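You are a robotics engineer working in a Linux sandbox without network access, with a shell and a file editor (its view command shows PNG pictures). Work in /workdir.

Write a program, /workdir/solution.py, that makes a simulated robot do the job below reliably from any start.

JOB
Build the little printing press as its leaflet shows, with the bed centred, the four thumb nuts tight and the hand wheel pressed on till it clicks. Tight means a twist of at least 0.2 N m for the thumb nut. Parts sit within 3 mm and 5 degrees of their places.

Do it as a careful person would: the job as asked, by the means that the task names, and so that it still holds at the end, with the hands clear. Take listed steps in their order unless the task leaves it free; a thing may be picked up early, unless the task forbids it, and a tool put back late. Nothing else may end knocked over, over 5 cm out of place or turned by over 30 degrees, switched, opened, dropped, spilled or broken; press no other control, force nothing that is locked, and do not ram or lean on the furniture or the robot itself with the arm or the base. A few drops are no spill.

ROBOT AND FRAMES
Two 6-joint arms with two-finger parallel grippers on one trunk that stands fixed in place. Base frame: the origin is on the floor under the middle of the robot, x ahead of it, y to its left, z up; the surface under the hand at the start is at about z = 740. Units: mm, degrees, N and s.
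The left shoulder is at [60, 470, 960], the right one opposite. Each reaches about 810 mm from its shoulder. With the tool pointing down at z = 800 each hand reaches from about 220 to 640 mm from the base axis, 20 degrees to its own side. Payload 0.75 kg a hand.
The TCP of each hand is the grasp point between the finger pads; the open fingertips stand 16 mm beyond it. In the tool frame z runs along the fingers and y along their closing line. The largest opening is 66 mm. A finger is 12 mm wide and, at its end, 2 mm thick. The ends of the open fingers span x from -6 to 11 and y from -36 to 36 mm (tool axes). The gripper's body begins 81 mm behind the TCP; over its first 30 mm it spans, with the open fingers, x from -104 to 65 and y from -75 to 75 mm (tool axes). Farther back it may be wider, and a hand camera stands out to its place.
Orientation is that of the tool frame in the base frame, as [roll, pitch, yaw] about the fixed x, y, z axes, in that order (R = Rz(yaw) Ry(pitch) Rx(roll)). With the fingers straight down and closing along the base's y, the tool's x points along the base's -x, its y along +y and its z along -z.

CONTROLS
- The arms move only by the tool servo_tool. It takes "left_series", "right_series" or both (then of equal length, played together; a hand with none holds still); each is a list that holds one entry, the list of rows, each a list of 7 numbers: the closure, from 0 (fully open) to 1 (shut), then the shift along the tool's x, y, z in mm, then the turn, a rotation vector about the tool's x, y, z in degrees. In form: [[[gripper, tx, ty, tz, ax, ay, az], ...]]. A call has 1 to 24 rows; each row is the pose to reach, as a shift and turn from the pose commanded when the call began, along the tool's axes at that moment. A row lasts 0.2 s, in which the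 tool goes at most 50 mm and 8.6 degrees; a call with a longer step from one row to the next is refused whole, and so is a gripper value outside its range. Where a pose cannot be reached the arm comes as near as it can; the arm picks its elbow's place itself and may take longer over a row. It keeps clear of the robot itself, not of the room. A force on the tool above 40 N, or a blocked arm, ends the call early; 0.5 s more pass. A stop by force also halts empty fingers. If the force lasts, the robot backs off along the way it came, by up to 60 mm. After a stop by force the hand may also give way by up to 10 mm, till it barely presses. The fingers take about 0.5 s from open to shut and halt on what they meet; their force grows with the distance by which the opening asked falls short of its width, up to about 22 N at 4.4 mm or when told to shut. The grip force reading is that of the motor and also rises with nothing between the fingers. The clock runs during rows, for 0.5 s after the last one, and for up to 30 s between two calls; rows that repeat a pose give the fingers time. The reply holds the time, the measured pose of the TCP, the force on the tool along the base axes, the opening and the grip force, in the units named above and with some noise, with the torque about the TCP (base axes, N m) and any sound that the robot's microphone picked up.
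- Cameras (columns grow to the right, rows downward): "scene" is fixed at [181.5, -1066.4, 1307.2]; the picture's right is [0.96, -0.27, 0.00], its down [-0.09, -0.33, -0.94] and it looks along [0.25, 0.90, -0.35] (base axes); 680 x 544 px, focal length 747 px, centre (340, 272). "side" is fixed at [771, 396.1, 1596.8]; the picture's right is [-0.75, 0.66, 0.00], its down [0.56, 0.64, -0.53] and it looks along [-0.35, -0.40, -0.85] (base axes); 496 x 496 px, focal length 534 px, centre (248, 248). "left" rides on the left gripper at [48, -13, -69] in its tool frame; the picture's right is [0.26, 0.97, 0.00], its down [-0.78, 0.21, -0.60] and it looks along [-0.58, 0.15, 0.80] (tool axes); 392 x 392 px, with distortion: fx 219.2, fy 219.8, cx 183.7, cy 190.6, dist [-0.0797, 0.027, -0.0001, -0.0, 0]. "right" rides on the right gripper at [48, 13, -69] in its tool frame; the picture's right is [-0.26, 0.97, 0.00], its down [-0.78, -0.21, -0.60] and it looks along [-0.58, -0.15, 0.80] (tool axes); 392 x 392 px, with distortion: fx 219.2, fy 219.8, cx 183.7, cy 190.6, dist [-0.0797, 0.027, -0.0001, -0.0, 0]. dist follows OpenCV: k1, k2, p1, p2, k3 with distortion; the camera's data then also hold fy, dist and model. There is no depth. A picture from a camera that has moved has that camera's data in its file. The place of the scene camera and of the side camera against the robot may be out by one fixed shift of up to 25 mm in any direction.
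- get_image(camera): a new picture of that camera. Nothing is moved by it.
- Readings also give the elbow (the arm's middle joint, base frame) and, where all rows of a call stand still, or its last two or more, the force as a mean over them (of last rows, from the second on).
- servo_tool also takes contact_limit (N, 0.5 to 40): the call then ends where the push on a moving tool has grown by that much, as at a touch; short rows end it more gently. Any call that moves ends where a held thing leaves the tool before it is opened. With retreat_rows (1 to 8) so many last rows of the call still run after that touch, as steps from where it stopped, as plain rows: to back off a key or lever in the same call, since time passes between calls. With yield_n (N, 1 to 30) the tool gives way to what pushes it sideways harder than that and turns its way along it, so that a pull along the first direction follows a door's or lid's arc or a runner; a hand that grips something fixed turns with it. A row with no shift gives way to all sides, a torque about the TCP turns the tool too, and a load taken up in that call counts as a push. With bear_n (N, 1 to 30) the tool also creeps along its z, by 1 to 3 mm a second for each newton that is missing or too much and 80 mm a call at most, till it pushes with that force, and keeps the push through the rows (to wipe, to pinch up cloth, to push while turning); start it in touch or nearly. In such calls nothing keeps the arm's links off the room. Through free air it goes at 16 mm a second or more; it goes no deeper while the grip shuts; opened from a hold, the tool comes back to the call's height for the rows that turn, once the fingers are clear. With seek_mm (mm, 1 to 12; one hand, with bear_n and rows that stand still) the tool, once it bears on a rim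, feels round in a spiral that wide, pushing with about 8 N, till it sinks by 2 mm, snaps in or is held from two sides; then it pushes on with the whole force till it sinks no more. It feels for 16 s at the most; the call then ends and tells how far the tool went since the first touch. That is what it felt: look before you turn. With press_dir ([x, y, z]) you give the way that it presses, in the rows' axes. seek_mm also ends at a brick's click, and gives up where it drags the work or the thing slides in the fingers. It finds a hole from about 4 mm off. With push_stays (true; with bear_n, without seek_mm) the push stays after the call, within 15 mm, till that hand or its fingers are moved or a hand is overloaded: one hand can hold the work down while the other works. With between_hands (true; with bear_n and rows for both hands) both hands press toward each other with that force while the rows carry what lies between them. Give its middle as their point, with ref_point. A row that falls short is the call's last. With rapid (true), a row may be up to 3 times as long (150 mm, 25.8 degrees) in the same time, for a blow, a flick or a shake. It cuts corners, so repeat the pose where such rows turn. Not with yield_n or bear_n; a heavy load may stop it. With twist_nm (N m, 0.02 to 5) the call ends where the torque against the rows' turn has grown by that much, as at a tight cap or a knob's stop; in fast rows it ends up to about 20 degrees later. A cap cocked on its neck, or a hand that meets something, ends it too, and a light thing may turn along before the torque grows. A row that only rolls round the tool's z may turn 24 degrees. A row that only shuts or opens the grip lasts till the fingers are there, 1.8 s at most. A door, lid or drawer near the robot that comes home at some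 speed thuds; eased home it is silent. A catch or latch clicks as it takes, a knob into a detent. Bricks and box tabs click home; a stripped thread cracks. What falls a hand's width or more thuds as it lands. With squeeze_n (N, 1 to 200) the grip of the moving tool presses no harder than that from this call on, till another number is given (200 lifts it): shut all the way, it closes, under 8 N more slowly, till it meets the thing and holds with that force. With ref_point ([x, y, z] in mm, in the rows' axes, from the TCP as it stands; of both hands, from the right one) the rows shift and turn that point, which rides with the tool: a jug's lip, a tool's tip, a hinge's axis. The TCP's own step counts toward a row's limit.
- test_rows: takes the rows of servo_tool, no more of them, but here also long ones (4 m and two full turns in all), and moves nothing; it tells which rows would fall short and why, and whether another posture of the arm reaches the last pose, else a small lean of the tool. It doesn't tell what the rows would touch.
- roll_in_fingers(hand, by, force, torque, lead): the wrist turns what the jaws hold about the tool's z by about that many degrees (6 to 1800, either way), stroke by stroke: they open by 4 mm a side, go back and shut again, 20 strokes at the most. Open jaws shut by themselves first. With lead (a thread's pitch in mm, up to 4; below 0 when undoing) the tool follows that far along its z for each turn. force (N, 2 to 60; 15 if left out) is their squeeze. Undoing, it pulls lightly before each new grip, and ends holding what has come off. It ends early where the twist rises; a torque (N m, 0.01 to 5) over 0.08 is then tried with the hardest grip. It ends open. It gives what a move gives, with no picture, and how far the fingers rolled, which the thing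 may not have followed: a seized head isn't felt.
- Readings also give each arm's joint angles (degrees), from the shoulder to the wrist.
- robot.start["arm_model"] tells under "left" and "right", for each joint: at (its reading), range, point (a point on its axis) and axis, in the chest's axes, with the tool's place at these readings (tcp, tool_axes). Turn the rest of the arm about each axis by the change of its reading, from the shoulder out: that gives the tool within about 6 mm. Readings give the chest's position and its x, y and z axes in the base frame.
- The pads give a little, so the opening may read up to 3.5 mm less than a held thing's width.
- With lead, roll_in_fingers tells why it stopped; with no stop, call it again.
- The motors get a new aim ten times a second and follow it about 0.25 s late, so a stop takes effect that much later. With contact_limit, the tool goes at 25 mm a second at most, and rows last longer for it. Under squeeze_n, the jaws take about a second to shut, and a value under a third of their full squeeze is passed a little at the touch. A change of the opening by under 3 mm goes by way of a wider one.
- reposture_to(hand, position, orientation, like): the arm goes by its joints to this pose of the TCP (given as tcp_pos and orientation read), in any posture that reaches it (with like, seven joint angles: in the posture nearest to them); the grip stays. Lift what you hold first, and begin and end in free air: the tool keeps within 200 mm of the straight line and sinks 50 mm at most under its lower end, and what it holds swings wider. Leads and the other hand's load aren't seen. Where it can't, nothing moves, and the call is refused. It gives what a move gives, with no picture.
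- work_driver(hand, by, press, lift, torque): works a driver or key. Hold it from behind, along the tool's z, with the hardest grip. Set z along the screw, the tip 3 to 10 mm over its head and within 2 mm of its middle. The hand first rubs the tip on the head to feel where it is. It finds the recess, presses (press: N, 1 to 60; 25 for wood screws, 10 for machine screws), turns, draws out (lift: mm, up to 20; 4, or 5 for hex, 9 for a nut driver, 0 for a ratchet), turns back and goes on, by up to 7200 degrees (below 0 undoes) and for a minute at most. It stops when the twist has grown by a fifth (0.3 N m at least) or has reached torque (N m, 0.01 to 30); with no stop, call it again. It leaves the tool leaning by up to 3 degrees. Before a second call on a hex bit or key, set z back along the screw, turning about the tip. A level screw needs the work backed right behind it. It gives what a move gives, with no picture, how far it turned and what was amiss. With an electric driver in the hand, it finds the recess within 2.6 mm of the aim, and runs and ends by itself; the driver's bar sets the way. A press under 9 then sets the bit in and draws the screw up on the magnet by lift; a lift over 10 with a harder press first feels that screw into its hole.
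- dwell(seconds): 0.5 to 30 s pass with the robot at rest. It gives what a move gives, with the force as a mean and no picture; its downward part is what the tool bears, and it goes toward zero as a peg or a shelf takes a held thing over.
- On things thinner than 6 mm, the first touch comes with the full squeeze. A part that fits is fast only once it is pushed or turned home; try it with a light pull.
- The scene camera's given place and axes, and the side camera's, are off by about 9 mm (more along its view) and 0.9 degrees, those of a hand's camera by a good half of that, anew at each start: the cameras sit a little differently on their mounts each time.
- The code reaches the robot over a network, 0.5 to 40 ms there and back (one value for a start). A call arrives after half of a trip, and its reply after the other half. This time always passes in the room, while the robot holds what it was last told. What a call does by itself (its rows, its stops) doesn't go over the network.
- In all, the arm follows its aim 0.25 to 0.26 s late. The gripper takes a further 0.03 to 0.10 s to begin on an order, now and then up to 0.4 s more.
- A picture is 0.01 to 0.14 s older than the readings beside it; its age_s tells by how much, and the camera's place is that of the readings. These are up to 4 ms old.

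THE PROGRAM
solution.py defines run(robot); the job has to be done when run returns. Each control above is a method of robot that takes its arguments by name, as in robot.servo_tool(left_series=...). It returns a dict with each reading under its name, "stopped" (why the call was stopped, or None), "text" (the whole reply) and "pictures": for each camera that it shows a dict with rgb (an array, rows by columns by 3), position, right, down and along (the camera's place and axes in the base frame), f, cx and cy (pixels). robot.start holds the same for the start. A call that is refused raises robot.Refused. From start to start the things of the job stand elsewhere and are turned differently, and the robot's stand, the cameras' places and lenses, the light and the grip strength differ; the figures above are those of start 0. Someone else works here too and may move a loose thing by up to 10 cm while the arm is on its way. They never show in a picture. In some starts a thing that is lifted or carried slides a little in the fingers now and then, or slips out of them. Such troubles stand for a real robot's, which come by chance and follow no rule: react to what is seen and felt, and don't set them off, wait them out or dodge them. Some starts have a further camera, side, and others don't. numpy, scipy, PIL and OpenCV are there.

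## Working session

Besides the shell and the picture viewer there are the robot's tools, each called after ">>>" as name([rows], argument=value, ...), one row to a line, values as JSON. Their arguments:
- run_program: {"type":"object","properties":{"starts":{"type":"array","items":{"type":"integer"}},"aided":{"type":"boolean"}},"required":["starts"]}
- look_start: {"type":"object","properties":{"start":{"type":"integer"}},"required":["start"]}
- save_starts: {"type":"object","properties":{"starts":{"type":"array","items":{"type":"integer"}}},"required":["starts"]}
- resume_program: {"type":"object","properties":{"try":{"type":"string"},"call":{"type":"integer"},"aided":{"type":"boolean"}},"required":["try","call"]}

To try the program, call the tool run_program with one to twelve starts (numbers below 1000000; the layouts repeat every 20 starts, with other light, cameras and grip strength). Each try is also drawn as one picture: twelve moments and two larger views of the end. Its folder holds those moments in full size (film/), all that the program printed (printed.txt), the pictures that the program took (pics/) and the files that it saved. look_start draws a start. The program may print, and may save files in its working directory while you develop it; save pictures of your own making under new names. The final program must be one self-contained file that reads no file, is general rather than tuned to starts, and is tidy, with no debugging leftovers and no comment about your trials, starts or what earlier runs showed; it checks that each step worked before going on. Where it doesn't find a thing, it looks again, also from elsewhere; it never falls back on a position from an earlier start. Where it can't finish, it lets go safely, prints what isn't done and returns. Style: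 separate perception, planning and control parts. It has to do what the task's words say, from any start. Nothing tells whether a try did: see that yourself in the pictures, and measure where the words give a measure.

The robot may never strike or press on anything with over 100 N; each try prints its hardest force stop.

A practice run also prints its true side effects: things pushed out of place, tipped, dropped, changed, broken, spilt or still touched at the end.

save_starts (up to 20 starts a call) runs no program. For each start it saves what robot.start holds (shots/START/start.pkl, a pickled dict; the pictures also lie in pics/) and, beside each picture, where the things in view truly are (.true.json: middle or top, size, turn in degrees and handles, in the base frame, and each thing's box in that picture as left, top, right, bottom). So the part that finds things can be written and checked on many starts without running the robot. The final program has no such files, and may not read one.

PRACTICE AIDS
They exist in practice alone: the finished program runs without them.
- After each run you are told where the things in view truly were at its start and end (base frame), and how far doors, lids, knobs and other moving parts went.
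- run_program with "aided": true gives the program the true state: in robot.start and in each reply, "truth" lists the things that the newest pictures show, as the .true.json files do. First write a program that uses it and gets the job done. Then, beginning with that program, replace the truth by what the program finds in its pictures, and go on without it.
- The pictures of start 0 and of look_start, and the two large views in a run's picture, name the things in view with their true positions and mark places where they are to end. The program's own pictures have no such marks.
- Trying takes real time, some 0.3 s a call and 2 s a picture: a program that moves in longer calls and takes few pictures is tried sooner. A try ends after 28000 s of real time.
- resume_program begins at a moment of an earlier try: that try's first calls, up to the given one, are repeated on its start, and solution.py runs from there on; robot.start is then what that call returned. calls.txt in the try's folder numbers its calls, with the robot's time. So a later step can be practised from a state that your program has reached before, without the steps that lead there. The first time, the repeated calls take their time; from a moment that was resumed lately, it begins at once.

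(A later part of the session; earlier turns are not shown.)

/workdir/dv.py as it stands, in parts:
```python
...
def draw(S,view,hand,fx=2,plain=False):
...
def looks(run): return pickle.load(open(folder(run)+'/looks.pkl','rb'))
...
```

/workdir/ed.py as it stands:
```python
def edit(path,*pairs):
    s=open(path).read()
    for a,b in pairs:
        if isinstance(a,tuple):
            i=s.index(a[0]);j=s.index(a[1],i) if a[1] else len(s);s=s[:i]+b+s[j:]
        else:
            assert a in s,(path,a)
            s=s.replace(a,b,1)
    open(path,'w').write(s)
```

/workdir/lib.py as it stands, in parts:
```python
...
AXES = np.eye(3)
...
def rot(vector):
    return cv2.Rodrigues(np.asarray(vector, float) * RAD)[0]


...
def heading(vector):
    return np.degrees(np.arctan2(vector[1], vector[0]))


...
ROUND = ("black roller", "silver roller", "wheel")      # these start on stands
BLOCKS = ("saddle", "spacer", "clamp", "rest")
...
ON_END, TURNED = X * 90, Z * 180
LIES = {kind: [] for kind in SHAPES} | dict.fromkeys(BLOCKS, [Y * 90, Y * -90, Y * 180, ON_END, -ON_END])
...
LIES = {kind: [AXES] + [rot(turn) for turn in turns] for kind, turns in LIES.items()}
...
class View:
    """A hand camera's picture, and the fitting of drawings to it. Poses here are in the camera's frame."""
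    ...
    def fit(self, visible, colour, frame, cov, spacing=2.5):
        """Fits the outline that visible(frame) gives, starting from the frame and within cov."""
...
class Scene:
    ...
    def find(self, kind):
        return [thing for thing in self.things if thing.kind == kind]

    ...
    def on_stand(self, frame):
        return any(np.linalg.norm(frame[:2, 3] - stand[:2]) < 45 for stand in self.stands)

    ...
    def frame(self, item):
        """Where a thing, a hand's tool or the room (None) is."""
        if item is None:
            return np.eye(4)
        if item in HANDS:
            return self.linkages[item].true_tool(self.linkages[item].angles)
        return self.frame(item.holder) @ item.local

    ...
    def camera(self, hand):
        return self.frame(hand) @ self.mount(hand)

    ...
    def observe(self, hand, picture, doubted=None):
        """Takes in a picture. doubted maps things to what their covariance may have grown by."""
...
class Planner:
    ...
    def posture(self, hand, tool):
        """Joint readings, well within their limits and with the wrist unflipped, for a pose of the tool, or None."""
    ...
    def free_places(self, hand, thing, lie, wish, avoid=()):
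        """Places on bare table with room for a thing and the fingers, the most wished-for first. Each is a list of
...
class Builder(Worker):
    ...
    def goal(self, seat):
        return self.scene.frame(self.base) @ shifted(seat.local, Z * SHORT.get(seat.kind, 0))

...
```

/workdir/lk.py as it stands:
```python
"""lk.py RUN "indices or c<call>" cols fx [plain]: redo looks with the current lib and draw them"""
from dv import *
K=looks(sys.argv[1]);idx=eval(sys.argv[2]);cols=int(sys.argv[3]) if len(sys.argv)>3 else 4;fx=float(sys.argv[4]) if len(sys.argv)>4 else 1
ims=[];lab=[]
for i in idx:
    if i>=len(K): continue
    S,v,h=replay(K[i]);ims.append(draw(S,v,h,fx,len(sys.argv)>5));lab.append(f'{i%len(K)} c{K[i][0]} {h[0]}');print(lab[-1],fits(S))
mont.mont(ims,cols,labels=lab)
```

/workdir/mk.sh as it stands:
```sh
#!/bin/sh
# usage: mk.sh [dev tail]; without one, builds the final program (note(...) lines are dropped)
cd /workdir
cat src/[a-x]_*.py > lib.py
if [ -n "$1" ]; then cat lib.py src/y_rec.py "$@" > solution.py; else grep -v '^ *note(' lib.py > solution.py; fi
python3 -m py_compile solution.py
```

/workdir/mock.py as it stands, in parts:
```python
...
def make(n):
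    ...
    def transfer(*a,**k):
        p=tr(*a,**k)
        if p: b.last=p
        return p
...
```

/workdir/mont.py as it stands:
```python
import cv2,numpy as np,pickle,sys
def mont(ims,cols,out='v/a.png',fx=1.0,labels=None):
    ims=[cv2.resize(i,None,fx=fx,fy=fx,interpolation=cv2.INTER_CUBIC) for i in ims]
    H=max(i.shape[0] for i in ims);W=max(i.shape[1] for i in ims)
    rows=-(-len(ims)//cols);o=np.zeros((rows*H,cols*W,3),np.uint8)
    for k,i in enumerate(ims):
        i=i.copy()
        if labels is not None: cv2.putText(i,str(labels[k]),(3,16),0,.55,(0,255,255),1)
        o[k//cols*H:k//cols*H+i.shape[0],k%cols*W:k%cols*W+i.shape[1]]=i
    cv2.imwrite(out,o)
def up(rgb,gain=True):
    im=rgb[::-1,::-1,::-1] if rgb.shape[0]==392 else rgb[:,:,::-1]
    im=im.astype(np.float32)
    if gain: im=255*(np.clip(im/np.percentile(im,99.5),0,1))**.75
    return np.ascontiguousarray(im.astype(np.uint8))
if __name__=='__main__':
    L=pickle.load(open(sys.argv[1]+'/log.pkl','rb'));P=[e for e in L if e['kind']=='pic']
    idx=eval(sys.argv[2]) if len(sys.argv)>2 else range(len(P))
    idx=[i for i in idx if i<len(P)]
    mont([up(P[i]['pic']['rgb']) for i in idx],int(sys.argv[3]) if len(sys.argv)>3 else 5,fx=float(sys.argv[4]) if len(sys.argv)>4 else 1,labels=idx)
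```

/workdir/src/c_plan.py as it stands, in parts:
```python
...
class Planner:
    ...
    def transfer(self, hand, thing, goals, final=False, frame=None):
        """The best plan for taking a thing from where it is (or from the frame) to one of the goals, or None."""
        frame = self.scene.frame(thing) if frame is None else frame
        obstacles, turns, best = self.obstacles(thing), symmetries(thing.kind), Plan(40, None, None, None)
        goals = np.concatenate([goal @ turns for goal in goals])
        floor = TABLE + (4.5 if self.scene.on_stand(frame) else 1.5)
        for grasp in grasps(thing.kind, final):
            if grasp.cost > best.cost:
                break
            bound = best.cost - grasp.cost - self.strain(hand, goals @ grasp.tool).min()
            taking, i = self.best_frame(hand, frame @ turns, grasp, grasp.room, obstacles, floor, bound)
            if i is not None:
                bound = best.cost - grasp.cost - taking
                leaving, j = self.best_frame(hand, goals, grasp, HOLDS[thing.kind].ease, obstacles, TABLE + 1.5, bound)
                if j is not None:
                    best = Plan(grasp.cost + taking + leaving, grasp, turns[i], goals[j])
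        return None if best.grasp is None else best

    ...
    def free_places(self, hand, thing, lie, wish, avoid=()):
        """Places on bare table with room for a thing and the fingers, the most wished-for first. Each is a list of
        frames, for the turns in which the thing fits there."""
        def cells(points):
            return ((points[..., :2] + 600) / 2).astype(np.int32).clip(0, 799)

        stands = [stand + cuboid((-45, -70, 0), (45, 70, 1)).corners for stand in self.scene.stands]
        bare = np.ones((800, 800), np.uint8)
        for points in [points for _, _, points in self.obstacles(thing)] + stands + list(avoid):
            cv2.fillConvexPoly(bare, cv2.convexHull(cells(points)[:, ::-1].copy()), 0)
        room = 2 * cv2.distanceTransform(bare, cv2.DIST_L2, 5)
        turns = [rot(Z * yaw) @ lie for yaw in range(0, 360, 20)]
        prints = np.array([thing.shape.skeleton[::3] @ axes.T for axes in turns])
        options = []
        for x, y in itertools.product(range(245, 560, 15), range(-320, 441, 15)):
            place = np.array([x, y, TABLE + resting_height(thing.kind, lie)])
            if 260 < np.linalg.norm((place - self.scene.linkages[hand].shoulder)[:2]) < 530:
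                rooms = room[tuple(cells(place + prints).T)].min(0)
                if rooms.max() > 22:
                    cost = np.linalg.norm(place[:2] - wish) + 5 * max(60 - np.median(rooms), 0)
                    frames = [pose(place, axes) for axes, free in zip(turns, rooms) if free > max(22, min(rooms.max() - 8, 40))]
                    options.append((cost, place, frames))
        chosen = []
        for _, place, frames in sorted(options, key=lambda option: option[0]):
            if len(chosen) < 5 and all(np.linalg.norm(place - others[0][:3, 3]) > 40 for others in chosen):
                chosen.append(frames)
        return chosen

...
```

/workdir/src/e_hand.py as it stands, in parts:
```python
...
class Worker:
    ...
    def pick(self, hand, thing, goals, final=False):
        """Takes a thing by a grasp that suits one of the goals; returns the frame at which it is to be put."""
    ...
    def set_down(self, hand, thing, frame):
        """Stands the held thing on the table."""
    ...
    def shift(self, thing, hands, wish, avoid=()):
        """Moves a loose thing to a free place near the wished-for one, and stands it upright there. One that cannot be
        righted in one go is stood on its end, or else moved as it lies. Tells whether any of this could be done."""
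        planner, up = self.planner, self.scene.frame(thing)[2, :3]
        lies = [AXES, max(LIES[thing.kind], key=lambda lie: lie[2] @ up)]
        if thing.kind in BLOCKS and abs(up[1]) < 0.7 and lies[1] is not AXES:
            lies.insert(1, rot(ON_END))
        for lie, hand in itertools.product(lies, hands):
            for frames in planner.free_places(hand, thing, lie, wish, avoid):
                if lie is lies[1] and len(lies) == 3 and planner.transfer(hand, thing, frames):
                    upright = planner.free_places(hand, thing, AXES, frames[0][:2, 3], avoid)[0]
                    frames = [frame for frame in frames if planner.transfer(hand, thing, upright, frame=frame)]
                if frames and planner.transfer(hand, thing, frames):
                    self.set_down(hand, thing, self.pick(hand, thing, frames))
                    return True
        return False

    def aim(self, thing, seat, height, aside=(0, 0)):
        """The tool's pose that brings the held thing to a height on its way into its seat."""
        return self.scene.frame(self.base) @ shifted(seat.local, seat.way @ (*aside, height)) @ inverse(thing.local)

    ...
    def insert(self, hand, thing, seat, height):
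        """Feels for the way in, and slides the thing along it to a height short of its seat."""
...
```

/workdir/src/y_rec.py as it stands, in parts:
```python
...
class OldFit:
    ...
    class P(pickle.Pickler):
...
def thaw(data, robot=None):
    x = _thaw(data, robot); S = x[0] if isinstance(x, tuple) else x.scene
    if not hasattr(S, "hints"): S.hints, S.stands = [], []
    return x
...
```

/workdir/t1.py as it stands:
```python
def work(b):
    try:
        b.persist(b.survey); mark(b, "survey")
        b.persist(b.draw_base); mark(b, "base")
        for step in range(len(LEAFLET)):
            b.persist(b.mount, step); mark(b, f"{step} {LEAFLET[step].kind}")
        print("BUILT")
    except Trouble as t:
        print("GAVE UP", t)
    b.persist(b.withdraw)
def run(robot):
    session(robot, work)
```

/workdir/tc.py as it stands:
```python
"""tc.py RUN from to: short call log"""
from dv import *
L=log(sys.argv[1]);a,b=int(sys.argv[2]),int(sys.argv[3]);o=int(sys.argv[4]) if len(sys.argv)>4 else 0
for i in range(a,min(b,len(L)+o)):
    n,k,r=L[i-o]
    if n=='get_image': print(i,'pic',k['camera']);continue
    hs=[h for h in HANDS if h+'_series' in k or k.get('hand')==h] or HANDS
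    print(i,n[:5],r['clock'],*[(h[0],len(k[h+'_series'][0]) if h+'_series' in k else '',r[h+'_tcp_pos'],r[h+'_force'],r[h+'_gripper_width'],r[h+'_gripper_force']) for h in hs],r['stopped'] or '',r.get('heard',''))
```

```bash
cd /workdir && cat v/m0.txt v/m1.txt | cut -c1-330 | head -70
```

```text
===== 0 []
l:saddle r:saddle l:nut r:nut/20 l:saddle/8 r:saddle r:black roller/24 l:rest r:rest l:spacer r:spacer l:clamp l:nut l:bed    NEAR left base 0.6 798.1 ['mount', 'place', 'release', 'grip', 'play']
r:silver roller/37 l:clamp r:clamp l:nut l:nut r:nut r:nut/16 r:nut r:wheel clock 1184 cpu 54
===== 2 []
l:spacer r:saddle/16 r:clamp r:nut/20 l:saddle r:saddle r:black roller/24 l:rest r:rest l:spacer r:spacer l:nut/8 l:nut l:bed    NEAR left base 0.6 798.1 ['mount', 'place', 'release', 'grip', 'play']
r:silver roller/37 l:clamp r:clamp l:nut l:nut r:nut r:nut/16 r:nut r:wheel clock 1177 cpu 79
===== 4 []
l:spacer r:saddle l:saddle/24 r:saddle r:black roller/24 l:rest r:rest l:spacer r:spacer l:bed/32    NEAR left base 0.3 797.5 ['mount', 'place', 'release', 'grip', 'play']
r:silver roller/37 l:clamp r:clamp l:nut l:nut r:nut r:nut/16 r:nut r:wheel clock 1079 cpu 45
===== 6 []
l:spacer r:spacer l:saddle r:saddle l:saddle r:saddle r:black roller/24 l:rest r:rest l:spacer r:spacer l:bed    NEAR left base 0.6 798.1 ['mount', 'place', 'release', 'grip', 'play']
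r:silver roller/37 l:clamp r:clamp l:nut l:nut r:nut r:nut/16 r:nut r:wheel clock 1129 cpu 56
===== 8 []
l:spacer r:saddle/8 l:saddle r:saddle r:black roller/24 l:rest r:rest l:spacer r:spacer l:nut/8 l:nut l:bed    NEAR left base 0.5 798.1 ['mount', 'place', 'release', 'grip', 'play']
r:silver roller/37 l:clamp r:clamp l:nut l:nut r:nut r:nut/16 r:nut r:wheel clock 1118 cpu 57
===== 10 []
r:spacer r:saddle l:nut l:saddle r:saddle r:black roller/24 l:rest r:rest l:spacer r:spacer l:bed/8    NEAR left base 0.3 798.0 ['mount', 'place', 'release', 'grip', 'play']
r:silver roller/37 l:clamp r:clamp l:nut l:nut r:nut r:nut/16 r:nut r:wheel clock 1083 cpu 55
===== 12 []
r:spacer l:nut r:nut/8 r:nut/8 l:saddle r:saddle r:black roller/24 l:rest r:rest l:spacer r:spacer l:nut l:bed    NEAR left base 0.6 798.1 ['mount', 'place', 'release', 'grip', 'play']
r:silver roller/37 l:clamp r:clamp l:nut l:nut r:nut r:nut r:wheel clock 1131 cpu 59
===== 14 []
r:spacer l:saddle/8 r:saddle    NEAR left base -2.7 792.0 ['<module>', 'job', 'persist', 'draw_base', 'play']
l:saddle/8 r:saddle r:black roller/24 l:rest r:rest l:spacer r:spacer l:nut/8 l:nut l:bed    NEAR left base 0.6 798.1 ['mount', 'place', 'release', 'grip', 'play']
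r:silver roller/37 l:clamp r:clamp l:nut l:nut r:nut r:nut/16 r:nut r:wheel clock 1150 cpu 58
===== 16 []
r:spacer l:saddle l:saddle r:saddle r:black roller/24 l:rest r:rest l:spacer r:spacer l:bed/16    NEAR left base 0.3 797.6 ['mount', 'place', 'release', 'grip', 'play']
r:silver roller/37 l:clamp r:clamp l:nut l:nut r:nut r:nut/16 r:nut r:wheel clock 1062 cpu 61
===== 18 []
l:spacer r:saddle l:saddle r:saddle r:black roller/24 l:rest r:rest l:spacer r:spacer l:bed/16    NEAR left base 0.3 797.7 ['mount', 'place', 'release', 'grip', 'play']
r:silver roller/37 l:clamp r:clamp l:nut l:nut r:nut r:nut/16 r:nut r:wheel clock 1065 cpu 47
===== 1 []
l:spacer l:saddle r:saddle r:nut/20 l:saddle r:saddle r:black roller/24 l:rest r:rest l:spacer r:spacer l:bed/16    NEAR left base 0.3 797.7 ['mount', 'place', 'release', 'grip', 'play']
r:silver roller/37 l:clamp r:clamp l:nut l:nut r:nut r:wheel TROUBLE the fingers cannot get at the nut 954
TROUBLE the fingers cannot get at the nut 958
TROUBLE the fingers cannot get at the nut 960
TROUBLE the fingers cannot get at the nut 962
TROUBLE the fingers cannot get at the nut 963
TROUBLE the fingers cannot get at the nut 964
TROUBLE the fingers cannot get at the nut 966
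TROUBLE the fingers cannot get at the nut 967
TROUBLE the fingers cannot get at the nut 969
TROUBLE the fingers cannot get at the nut 970
TROUBLE the fingers cannot get at the nut 971
TROUBLE the fingers cannot get at the nut 973
GAVE UP the fingers cannot get at the nut
clock 973 cpu 141
===== 3 []
r:saddle r:nut/20    NEAR left base -2.8 792.0 ['<module>', 'job', 'persist', 'draw_base', 'play']
l:saddle r:saddle r:black roller/24 l:rest r:rest l:spacer r:spacer l:nut l:nut l:bed    NEAR left base 0.6 798.1 ['mount', 'place', 'release', 'grip', 'play']
r:silver roller/37 l:clamp r:clamp l:nut l:nut r:nut r:nut r:wheel clock 1111 cpu 58
===== 5 []
l:saddle r:saddle    NEAR left base -2.6 792.0 ['<module>', 'job', 'persist', 'draw_base', 'play']
l:saddle r:saddle r:black roller/24 l:rest r:rest l:spacer r:spacer l:bed    NEAR left base 0.6 798.0 ['mount', 'place', 'release', 'grip', 'play']
r:silver roller/37 l:clamp r:clamp l:nut l:nut r:nut r:nut/16 r:nut r:wheel clock 1067 cpu 52
===== 7 []
r:spacer l:saddle r:saddle/16 l:clamp r:clamp r:nut/20    NEAR left base -2.7 792.0 ['<module>', 'job', 'persist', 'draw_base', 'play']
l:saddle r:saddle r:black roller/24 l:rest r:rest l:spacer r:spacer l:bed/24    NEAR left base 0.3 797.6 ['mount', 'place', 'release', 'grip', 'play']
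r:silver roller/37 l:clamp r:clamp l:nut l:nut r:nut r:nut r:wheel clock 1157 cpu 60
===== 9 []
r:spacer l:saddle r:saddle r:clamp l:nut l:saddle r:saddle r:black roller/24 l:rest r:rest l:spacer r:spacer l:nut l:bed    NEAR left base 0.6 798.1 ['mount', 'place', 'release', 'grip', 'play']
r:silver roller/37 l:clamp r:clamp l:nut l:nut r:nut r:nut/16 r:nut r:wheel clock 1176 cpu 58
===== 11 []
l:spacer r:saddle l:saddle r:saddle r:black roller/24 l:rest r:rest l:spacer r:spacer l:nut l:nut l:bed    NEAR left base 0.6 798.1 ['mount', 'place', 'release', 'grip', 'play']
r:silver roller/37 l:clamp r:clamp/8 l:nut l:nut r:nut r:nut/16 r:nut r:wheel clock 1124 cpu 59
===== 13 []
l:spacer r:spacer r:saddle l:saddle r:saddle r:black roller/24 l:rest r:rest l:spacer r:spacer l:bed/8    NEAR left base 0.3 798.0 ['mount', 'place', 'release', 'grip', 'play']
r:silver roller/37 l:clamp r:clamp l:nut l:nut r:nut r:nut/16 r:nut r:wheel clock 1089 cpu 55
===== 15 []
l:spacer l:saddle r:saddle r:nut/20    NEAR left base -2.9 792.0 ['<module>', 'job', 'persist', 'draw_base', 'play']
```

```bash
cd /workdir && tail -12 v/m1.txt | cut -c1-250; python3 - <<'E'
from mock import *
for n in range(20):
    b=make(n);print(n,[(t.kind,(t.local[:2,3]-(552,-230)).round().tolist()) for t in b.scene.things if t.kind not in ROUND and np.linalg.norm(t.local[:2,3]-(552,-230))<85],end='; ')
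E
python3 lk.py 019_start43 "(8,9,10)" 3 1.35
```

```text
l:spacer r:spacer r:saddle l:saddle r:saddle r:black roller/24 l:rest r:rest l:spacer r:spacer l:bed/8    NEAR left base 0.3 798.0 ['mount', 'place', 'release', 'grip', 'play']
r:silver roller/37 l:clamp r:clamp l:nut l:nut r:nut r:nut/16 r:nut r:wheel clock 1089 cpu 55
===== 15 []
l:spacer l:saddle r:saddle r:nut/20    NEAR left base -2.9 792.0 ['<module>', 'job', 'persist', 'draw_base', 'play']
l:saddle/8 r:saddle r:black roller/24 l:rest r:rest l:spacer r:spacer l:nut l:bed    NEAR left base 0.6 798.1 ['mount', 'place', 'release', 'grip', 'play']
r:silver roller/37 l:clamp r:clamp l:nut l:nut r:nut r:nut r:wheel clock 1138 cpu 66
===== 17 []
r:saddle/8 l:saddle r:saddle r:black roller/24 l:rest r:rest l:spacer r:spacer l:clamp l:bed    NEAR left base 0.5 798.1 ['mount', 'place', 'release', 'grip', 'play']
r:silver roller/37 l:clamp r:clamp l:nut l:nut/20 l:nut r:nut/8 r:nut r:nut/16 r:nut r:wheel clock 1123 cpu 60
===== 19 []
l:spacer r:spacer r:saddle l:nut l:saddle r:saddle r:black roller/24 l:rest r:rest l:spacer r:spacer l:clamp l:bed    NEAR left base 0.5 798.1 ['mount', 'place', 'release', 'grip', 'play']
r:silver roller/37 l:clamp r:clamp l:nut l:nut r:nut/8 r:nut r:nut/16 r:nut r:wheel clock 1170 cpu 50
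0 [('rest', [-25.0, -57.0])]; 1 [('nut', [1.0, 44.0])]; 2 [('rest', [-37.0, -44.0])]; 3 [('rest', [-14.0, -75.0]), ('nut', [-24.0, 72.0])]; 4 []; 5 [('rest', [30.0, -78.0])]; 6 [('rest', [-53.0, -61.0])]; 7 []; 8 []; 9 [('nut', [-6.0, 69.0])]; 10 [('rest', [-44.0, -63.0])]; 11 [('clamp', [-41.0, 53.0])]; 12 []; 13 [('rest', [-1.0, -81.0])]; 14 [('nut', [-20.0, 47.0])]; 15 [('nut', [7.0, 48.0])]; 16 [('nut', [3.0, 73.0])]; 17 [('nut', [1.0, 84.0])]; 18 []; 19 [('rest', [-30.0, -79.0]), ('nut', [9.0, 70.0])]; 8 c20 r nut:0.87/0.78 nut:0.87/0.80 black :0.64/0.37 clamp:0.92/0.75 wheel:0.86/0.65
9 c22 r nut:0.91/0.79 black :0.81/0.46 wheel:0.97/0.57 rest:0.89/0.50
10 c24 r nut:0.87/0.82 spacer:0.99/0.48 clamp:1.00/0.74 wheel:1.00/0.70 rest:0.90/0.60
```

View /workdir/v/a.png

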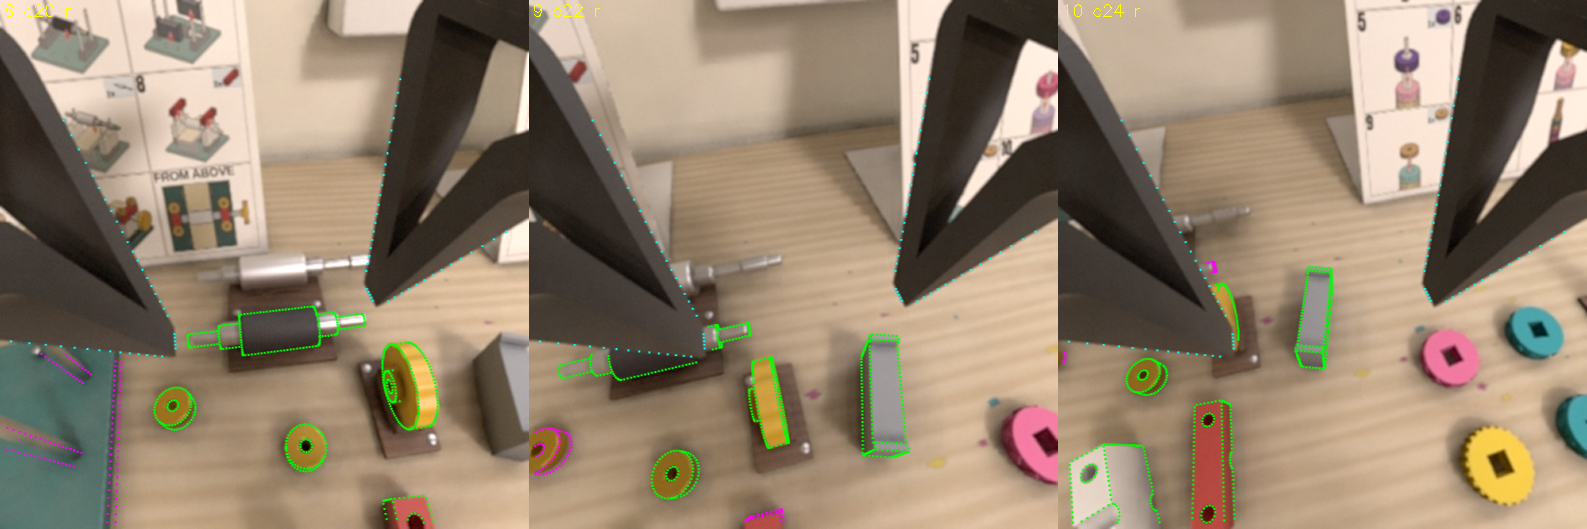

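```bash
cd /workdir && python3 - <<'E'
from ed import edit
edit('src/c_plan.py',("4.5 if self.scene.on_stand(frame) else","4.5 if thing.kind in ROUND and self.scene.on_stand(frame) else"))
E
./mk.sh t1.py
(timeout 280 python3 mock.py "[1]" "tip(b,'saddle',Y*90);tip(b,'saddle',Y*180,1);tip(b,'spacer',Y*90);tip(b,'rest',Y*90);tip(b,'rest',Y*-90,1);tip(b,'clamp',Y*-90);tip(b,'wheel',ON_END)" > v/m0.txt 2>&1 &); timeout 280 python3 mock.py "[4]" "tip(b,'saddle',Y*-90);tip(b,'saddle',ON_END,1);tip(b,'spacer',Y*90,1);tip(b,'rest',Y*180);tip(b,'clamp',Y*180,1);tip(b,'nut',ON_END);tip(b,'wheel',-ON_END)" > v/m1.txt 2>&1; sleep 5; cat v/m0.txt v/m1.txt | cut -c1-700 | head -40
```

```text
===== 1 []
l:spacer/40w45 l:saddle/40w24 r:saddle/40 r:nut/24 l:saddle/42 l:saddle r:saddle/50 r:saddle r:black roller/24 l:rest/40w40 l:rest/34 l:rest r:rest/32w40 r:rest/50 r:rest l:spacer/50 l:spacer r:spacer l:bed/16    NEAR left base 0.3 797.7 ['mount', 'place', 'release', 'grip', 'play']
r:silver roller/37 l:clampw22 l:clampw22 l:clampw22 l:clampw22 l:clampw22 l:clampw22 ===== 4 []
l:spacer r:saddle/50 l:saddle/20w24 l:saddlew24 l:saddlew24 l:saddlew24 l:saddlew24 l:saddlew24 TROUBLE no hand gets a grasp on the saddle 228
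l:saddlew24 l:saddlew24 l:saddlew24 l:saddlew24 l:saddlew24 
```

```bash
cd /workdir && cat > p1.py <<'E'
from mock import *
b=make(4);P=b.planner;t=b.scene.find('clamp')[0];hand='left'
for lie in (Y*90,Y*-90):
  fr=P.free_places(hand,t,rot(lie),(350,220));en=P.free_places(hand,t,rot(ON_END),(350,220))
  print(fr[0][0][:3,3],len(fr[0]),en[0][0][:3,3],len(en[0]))
  for F in fr[0]:
    t0=time.time();p=P.transfer(hand,t,en[0],frame=F)
    print(round(heading(F[:3,1])),p and (round(p.cost,1),P.posture(hand,F@p.turn@p.grasp.tool).round(),P.posture(hand,p.goal@p.grasp.tool).round()),round(time.time()-t0,2))
E
python3 p1.py
```

```text
[320. 250. 750.] 18 [335. 235. 780.] 18
90 (np.float64(5.0), array([  20.,   23.,  137.,   75.,   31., -140.]), array([ 40.,  60.,  62.,   0., 117.,   0.])) 0.19
110 (np.float64(4.7), array([  25.,   20.,  144.,  109.,   23., -150.]), array([ 40.,  60.,  62.,   0., 117.,   0.])) 0.16
130 None 1.04
150 None 1.54
170 (np.float64(4.7), array([  55.,   20.,  144., -108.,   23.,  150.]), array([ 40.,  60.,  62.,   0., 117.,   0.])) 0.17
-170 (np.float64(5.0), array([ 60.,  23., 136., -75.,  31., 139.]), array([ 40.,  60.,  62.,   0., 117.,   0.])) 0.15
-150 (np.float64(5.4), array([ 62.,  26., 127., -53.,  41., 137.]), array([ 40.,  60.,  62.,   0., 117.,   0.])) 0.14
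-130 (np.float64(5.9), array([  20.,   31.,  118.,   40.,   51., -140.]), array([ 40.,  60.,  62.,   0., 117.,   0.])) 0.21
-110 (np.float64(5.4), array([  19.,   26.,  127.,   54.,   41., -137.]), array([ 40.,  60.,  62.,   0., 117.,   0.])) 0.2
-90 (np.float64(5.0), array([  20.,   23.,  137.,   75.,   31., -140.]), array([ 40.,  60.,  62.,   0., 117.,   0.])) 0.16
-70 (np.float64(4.7), array([  25.,   20.,  144.,  109.,   23., -150.]), array([ 40.,  60.,  62.,   0., 117.,   0.])) 0.18
-50 None 1.09
-30 None 1.54
-10 (np.float64(4.7), array([  55.,   20.,  144., -108.,   23.,  150.]), array([ 40.,  60.,  62.,   0., 117.,   0.])) 0.16
10 (np.float64(5.0), array([ 60.,  23., 136., -75.,  31., 139.]), array([ 40.,  60.,  62.,   0., 117.,   0.])) 0.22
30 (np.float64(5.4), array([ 62.,  26., 127., -53.,  41., 137.]), array([ 40.,  60.,  62.,   0., 117.,   0.])) 0.2
50 (np.float64(5.9), array([  20.,   31.,  118.,   40.,   51., -140.]), array([ 40.,  60.,  62.,   0., 117.,   0.])) 0.14
70 (np.float64(5.4), array([  19.,   26.,  127.,   54.,   41., -137.]), array([ 40.,  60.,  62.,   0., 117.,   0.])) 0.15
[320. 250. 750.] 18 [335. 235. 780.] 18
90 (np.float64(5.0), array([  20.,   23.,  137.,   75.,   31., -140.]), array([ 40.,  60.,  62.,   0., 117.,   0.])) 0.09
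110 (np.float64(4.7), array([  25.,   20.,  144.,  109.,   23., -150.]), array([ 40.,  60.,  62.,   0., 117.,   0.])) 0.15
130 None 1.07
150 None 1.48
170 (np.float64(4.7), array([  55.,   20.,  144., -108.,   23.,  150.]), array([ 40.,  60.,  62.,   0., 117.,   0.])) 0.16
-170 (np.float64(5.0), array([ 60.,  23., 136., -75.,  31., 139.]), array([ 40.,  60.,  62.,   0., 117.,   0.])) 0.19
-150 (np.float64(5.4), array([ 62.,  26., 127., -53.,  41., 137.]), array([ 40.,  60.,  62.,   0., 117.,   0.])) 0.18
-130 (np.float64(5.9), array([  20.,   31.,  118.,   40.,   51., -140.]), array([ 40.,  60.,  62.,   0., 117.,   0.])) 0.14
-110 (np.float64(5.4), array([  19.,   26.,  127.,   54.,   41., -137.]), array([ 40.,  60.,  62.,   0., 117.,   0.])) 0.14
-90 (np.float64(5.0), array([  20.,   23.,  137.,   75.,   31., -140.]), array([ 40.,  60.,  62.,   0., 117.,   0.])) 0.15
-70 (np.float64(4.7), array([  25.,   20.,  144.,  109.,   23., -150.]), array([ 40.,  60.,  62.,   0., 117.,   0.])) 0.11
-50 None 0.5
-30 None 0.71
-10 (np.float64(4.7), array([  55.,   20.,  144., -108.,   23.,  150.]), array([ 40.,  60.,  62.,   0., 117.,   0.])) 0.08
10 (np.float64(5.0), array([ 60.,  23., 136., -75.,  31., 139.]), array([ 40.,  60.,  62.,   0., 117.,   0.])) 0.07
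30 (np.float64(5.4), array([ 62.,  26., 127., -53.,  41., 137.]), array([ 40.,  60.,  62.,   0., 117.,   0.])) 0.07
50 (np.float64(5.9), array([  20.,   31.,  118.,   40.,   51., -140.]), array([ 40.,  60.,  62.,   0., 117.,   0.])) 0.09
70 (np.float64(5.4), array([  19.,   26.,  127.,   54.,   41., -137.]), array([ 40.,  60.,  62.,   0., 117.,   0.])) 0.09
```

```bash
cd /workdir && python3 - <<'E'
from ed import edit
edit('src/e_hand.py',
(("        planner, up = self.planner","    def aim(self"),'''        planner, up = self.planner, self.scene.frame(thing)[2, :3]
        lies = [AXES] + [lie for lie in [max(LIES[thing.kind], key=lambda lie: lie[2] @ up)] if lie is not AXES]
        if thing.kind in BLOCKS and abs(up[1]) < 0.7 and len(lies) > 1:
            lies.insert(1, rot(ON_END))
        for (stage, lie), hand in itertools.product(enumerate(lies), hands):
            for frames in planner.free_places(hand, thing, lie, wish, avoid):
                if stage and planner.transfer(hand, thing, frames):
                    goals = planner.free_places(hand, thing, lies[stage - 1], frames[0][:2, 3], avoid)[0]
                    frames = [frame for frame in frames if planner.transfer(hand, thing, goals, frame=frame)]
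                elif stage:
                    continue
                if frames and planner.transfer(hand, thing, frames):
                    self.set_down(hand, thing, self.pick(hand, thing, frames))
                    return True
        return False

'''))
edit('src/c_plan.py',("if len(chosen) < 5 and all(np.linalg.norm(place - others[0][:3, 3]) > 40","if len(chosen) < 3 and all(np.linalg.norm(place - others[0][:3, 3]) > 60"))
E
./mk.sh t1.py
(timeout 400 python3 mock.py "[1]" "tip(b,'saddle',Y*90);tip(b,'saddle',Y*180,1);tip(b,'spacer',Y*90);tip(b,'rest',Y*90);tip(b,'rest',Y*-90,1);tip(b,'clamp',Y*-90);tip(b,'wheel',ON_END)" > v/m0.txt 2>&1 &); timeout 400 python3 mock.py "[4]" "tip(b,'saddle',Y*-90);tip(b,'saddle',ON_END,1);tip(b,'spacer',Y*90,1);tip(b,'rest',Y*180);tip(b,'clamp',Y*180,1);tip(b,'nut',ON_END);tip(b,'wheel',-ON_END)" > v/m1.txt 2>&1; sleep 15; cat v/m0.txt v/m1.txt | cut -c1-700 | head -40
```

```text
===== 1 []
l:spacer/40w45 l:saddle/40w24 r:saddle/40 r:nut/24 l:saddle/42 l:saddle r:saddle/50 r:saddle r:black roller/24 l:rest/40w40 l:rest/34 l:rest r:rest/32w40 r:rest/50 r:rest l:spacer/50 l:spacer r:spacer l:bed/16    NEAR left base 0.3 797.7 ['mount', 'place', 'release', 'grip', 'play']
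r:silver roller/37 l:clampw22 l:clamp/40w22 l:clamp/50 l:clamp r:clamp l:nut l:nut r:nut r:nut r:wheel/42 clock 1399 cpu 90
===== 4 []
l:spacer r:saddle/50 l:saddle/20w24 l:saddle/32w24 l:saddle/42 l:saddle r:saddle r:black roller/24 l:rest/40 l:rest/34 l:rest r:rest l:spacer r:spacer/32w45 r:spacer/50 r:spacer l:bed/32    NEAR left base 0.3 797.5 ['mount', 'place', 'release', 'grip', 'play']
r:silver roller/37 l:clamp r:clamp/48 r:clamp/50 r:clamp l:nut 
```

```bash
cd /workdir && cat > te.py <<'E'
"""te.py RUN "indices" kind: loses the things of a kind, redoes the looks, and reports what is adopted"""
from dv import *
K=looks(sys.argv[1]);ims=[];lab=[]
for i in eval(sys.argv[2]):
    n,h,p,data=K[i];S,d=thaw(data);S.hints=[]
    lost=[t for t in S.things if t.lost];t0=time.time();v=S.observe(h,p,d)
    print(i,h,lost,'->',[(t,S.frame(t)[:3,3].round(),S.frame(t)[2,:3].round(2),np.array(t.fit[3:])[[0,1,2,4]].round(2).tolist()) for t in lost if not t.lost],'hints',[(round(s,2),k,q.round()) for s,k,q in S.hints],round(time.time()-t0,1))
    ims.append(draw(S,v,h,1.3));lab.append(i)
mont.mont(ims,3,labels=lab)
E
python3 te.py 019_start46 "range(24,30)"; cp v/a.png v/b.png; python3 te.py 019_start50 "range(116,122)"; python3 -c "
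import cv2,numpy as np;a=cv2.imread('v/a.png');b=cv2.imread('v/b.png');cv2.imwrite('v/a.png',np.vstack([b[:510],a[:510]]))"
```

```text
24 left [] -> [] hints [] 0.4
25 left [saddle] -> [] hints [(np.float64(1.51), 'saddle', array([408., 127., 752.])), (np.float64(1.51), 'saddle', array([408., 126., 752.]))] 1.2
26 left [saddle] -> [] hints [(np.float64(1.09), 'saddle', array([405., 125., 757.]))] 0.9
27 left [saddle] -> [] hints [] 0.5
28 left [saddle] -> [] hints [(np.float64(1.43), 'saddle', array([409., 127., 749.]))] 0.9
29 left [saddle] -> [] hints [] 0.3
116 left [] -> [] hints [] 0.3
117 left [clamp] -> [] hints [(np.float64(1.69), 'clamp', array([402., 309., 754.])), (np.float64(1.66), 'clamp', array([402., 309., 755.]))] 1.1
118 left [] -> [] hints [] 0.3
119 left [] -> [] hints [] 0.3
120 left [] -> [] hints [] 0.3
121 left [] -> [] hints [] 0.3
```

View /workdir/v/a.png

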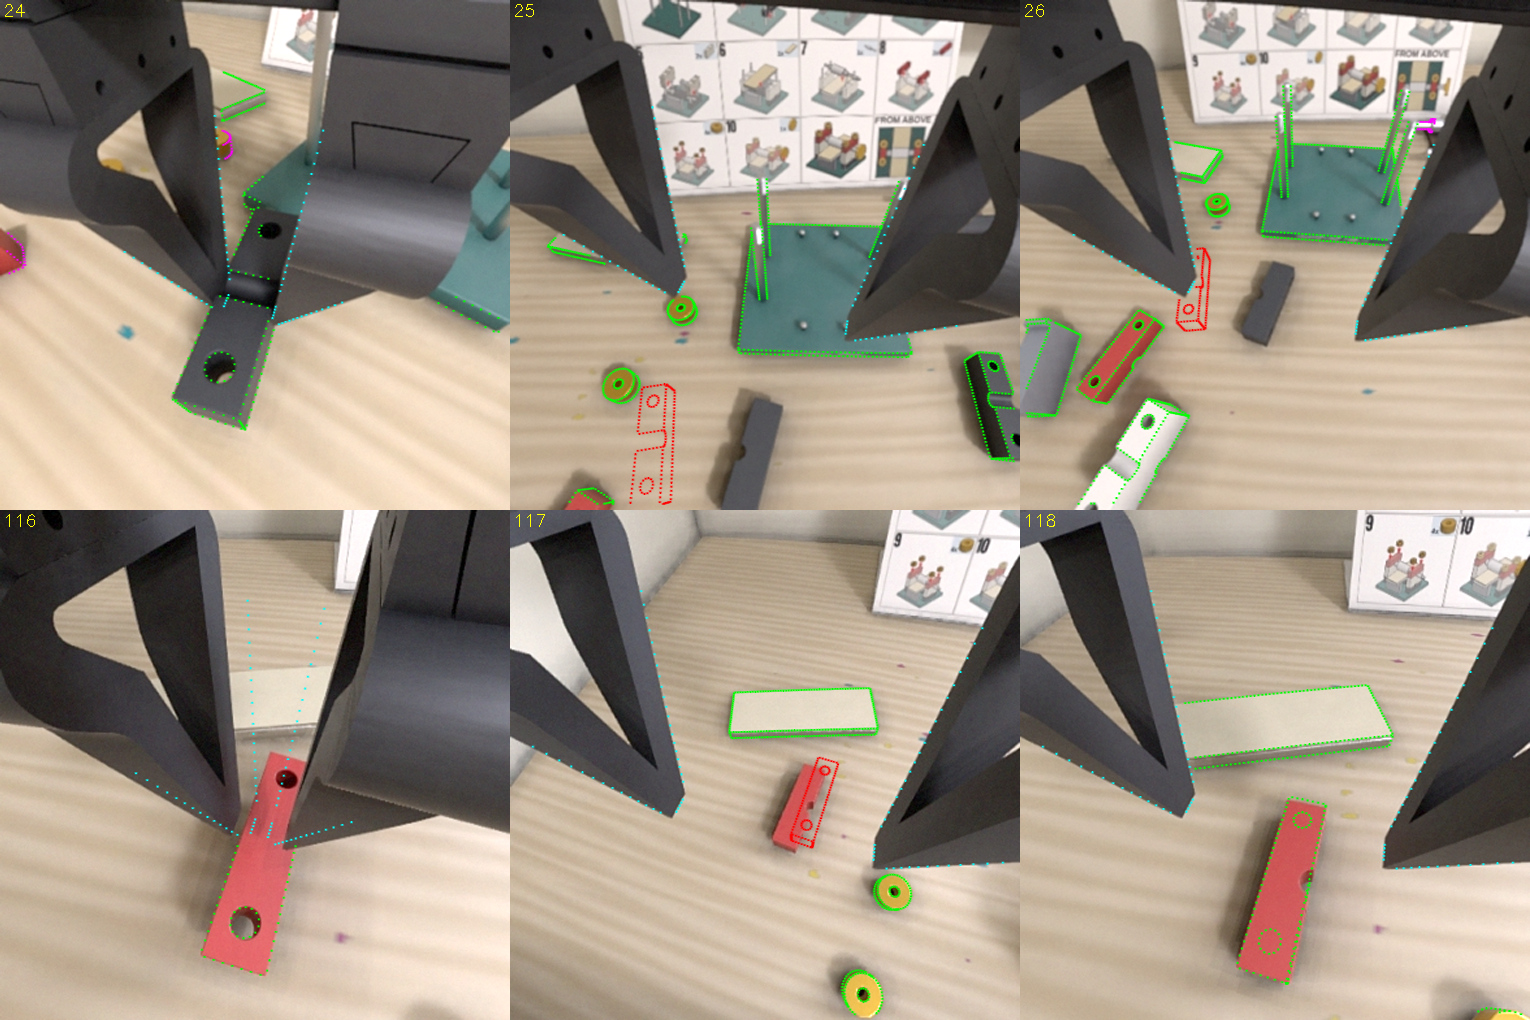

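```bash
cd /workdir && python3 - <<'E'
from dv import *
K=looks('019_start50');print([K[i][0] for i in range(113,120)])
E
python3 tc.py 019_start50 $(python3 -c "
from dv import *
K=looks('019_start50');print(K[116][0]-5,K[116][0]+5)") | cut -c1-220
cat > te.py <<'E'
"""te.py RUN "indices" [kind]: redoes the looks (with the nearest thing of a kind lost), and reports what is adopted"""
from dv import *
K=looks(sys.argv[1]);ims=[];lab=[]
for i in eval(sys.argv[2]):
    n,h,p,data=K[i];S,d=thaw(data);S.hints=[]
    if len(sys.argv)>3: min([t for t in S.find(sys.argv[3]) if t.holder is None],key=lambda t:np.linalg.norm(S.frame(t)[:3,3]-S.frame(h)[:3,3])).lost=True
    lost=[t for t in S.things if t.lost];t0=time.time()
    fit0=View.fit;tried=[]
    def fit(self,vis,col,*a):
        f=fit0(self,vis,col,*a)
        if f and sys._getframe(1).f_code.co_name=='examine': F=S.camera(h)@f.frame;tried.append((F[:3,3].round().tolist(),F[2,:3].round(1).tolist(),np.array(f[3:])[[0,1,2,4]].round(2).tolist()))
        return f
    View.fit=fit;v=S.observe(h,p,d);View.fit=fit0
    print(i,h,lost,'->',[(t,S.frame(t)[:3,3].round(),S.frame(t)[2,:3].round(2)) for t in lost if not t.lost],'hints',[(round(float(s),2),k,q.round()) for s,k,q in S.hints],round(time.time()-t0,1))
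    for x in sorted(tried,key=lambda x:-x[2][3])[:4]: print('     ',*x)
    ims.append(draw(S,v,h,1.3));lab.append(i)
mont.mont(ims,3,labels=lab)
E
python3 te.py 019_start50 "range(117,120)" clamp;  python3 te.py 019_start46 "(25,28)"
```

```text
[436, 440, 442, 446, 450, 452, 454]
441 servo 658.2 ('l', 4, [412.2, 298.2, 793.9], [2.0, -0.1, 4.4], 36.0, 0.0)  
442 pic left
443 servo 660.2 ('l', 5, [410.1, 298.3, 770.3], [-0.2, 0.4, 4.1], 36.0, 0.2)  
444 servo 661.1 ('l', 1, [410.1, 298.5, 770.0], [-3.7, 0.8, 5.2], 19.0, 33.3)  
445 servo 662.5 ('l', 4, [409.2, 299.4, 802.7], [-0.6, -0.8, -8.1], 5.7, 0.0)  
446 pic left
447 servo 663.6 ('l', 7, [409.4, 299.2, 804.2], [0.3, 0.5, 1.7], 0.0, 25.5) stopped in row 2 (left hand): the held thing left the tool; the commanded pose is now the measured one 
448 servo 664.7 ('l', 1, [409.4, 299.2, 804.2], [1.3, -0.1, 1.1], 66.0, 0.1)  
449 servo 666.9 ('l', 8, [336.2, 304.2, 928.4], [9.6, -5.4, -2.9], 66.0, 0.1)  
450 pic left
117 left [clamp] -> [] hints [(1.69, 'clamp', array([402., 309., 754.])), (1.66, 'clamp', array([402., 309., 755.]))] 1.1
      [402.0, 309.0, 754.0] [1.0, -0.0, 0.1] [0.99, 0.69, 1.0, 78.05]
      [402.0, 309.0, 755.0] [1.0, -0.0, 0.1] [0.97, 0.7, 1.0, 76.63]
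      [402.0, 309.0, 754.0] [-1.0, -0.0, -0.1] [0.99, 0.7, 1.0, 68.03]
      [402.0, 309.0, 755.0] [-1.0, -0.0, -0.1] [0.96, 0.7, 1.0, 67.13]
118 left [clamp] -> [(clamp, array([404., 309., 750.]), array([ 1., -0.,  0.]))] hints [] 1.2
      [404.0, 309.0, 750.0] [1.0, -0.0, 0.0] [1.0, 0.72, 1.0, 87.81]
      [404.0, 309.0, 750.0] [1.0, -0.0, 0.0] [1.0, 0.72, 1.0, 87.81]
      [404.0, 309.0, 750.0] [-1.0, -0.0, 0.0] [1.0, 0.71, 1.0, 76.23]
      [404.0, 309.0, 750.0] [-1.0, -0.0, 0.0] [1.0, 0.71, 1.0, 71.19]
119 left [clamp] -> [(clamp, array([404., 309., 750.]), array([ 1., -0., -0.]))] hints [] 1.2
      [404.0, 309.0, 750.0] [1.0, -0.0, -0.0] [1.0, 0.73, 1.0, 103.12]
      [404.0, 309.0, 750.0] [1.0, -0.0, -0.0] [1.0, 0.73, 1.0, 103.11]
      [404.0, 309.0, 750.0] [-1.0, -0.0, 0.0] [0.99, 0.72, 1.0, 77.65]
      [404.0, 309.0, 750.0] [-1.0, -0.0, 0.0] [0.97, 0.73, 1.0, 74.97]
25 left [saddle] -> [] hints [(1.51, 'saddle', array([408., 127., 752.])), (1.51, 'saddle', array([408., 126., 752.]))] 1.3
      [408.0, 127.0, 752.0] [1.0, -0.0, 0.0] [0.96, 0.55, 0.74, 65.94]
      [408.0, 126.0, 752.0] [1.0, 0.0, 0.0] [0.96, 0.55, 0.73, 65.04]
      [400.0, 126.0, 792.0] [0.0, -0.0, -1.0] [0.92, 0.53, 0.65, 39.1]
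      [409.0, 127.0, 751.0] [-1.0, -0.0, -0.0] [0.93, 0.53, 0.79, 31.69]
28 left [saddle] -> [] hints [(1.43, 'saddle', array([409., 127., 749.]))] 0.9
      [409.0, 127.0, 749.0] [1.0, 0.0, 0.0] [0.95, 0.48, 0.46, 22.59]
      [409.0, 127.0, 750.0] [-1.0, 0.0, -0.0] [0.97, 0.48, 0.5, 17.43]
      [405.0, 134.0, 768.0] [-0.1, 0.1, -1.0] [0.9, 0.51, 0.49, 2.12]
      [408.0, 128.0, 753.0] [0.0, 0.1, 1.0] [0.89, 0.51, 0.48, -5.54]
```

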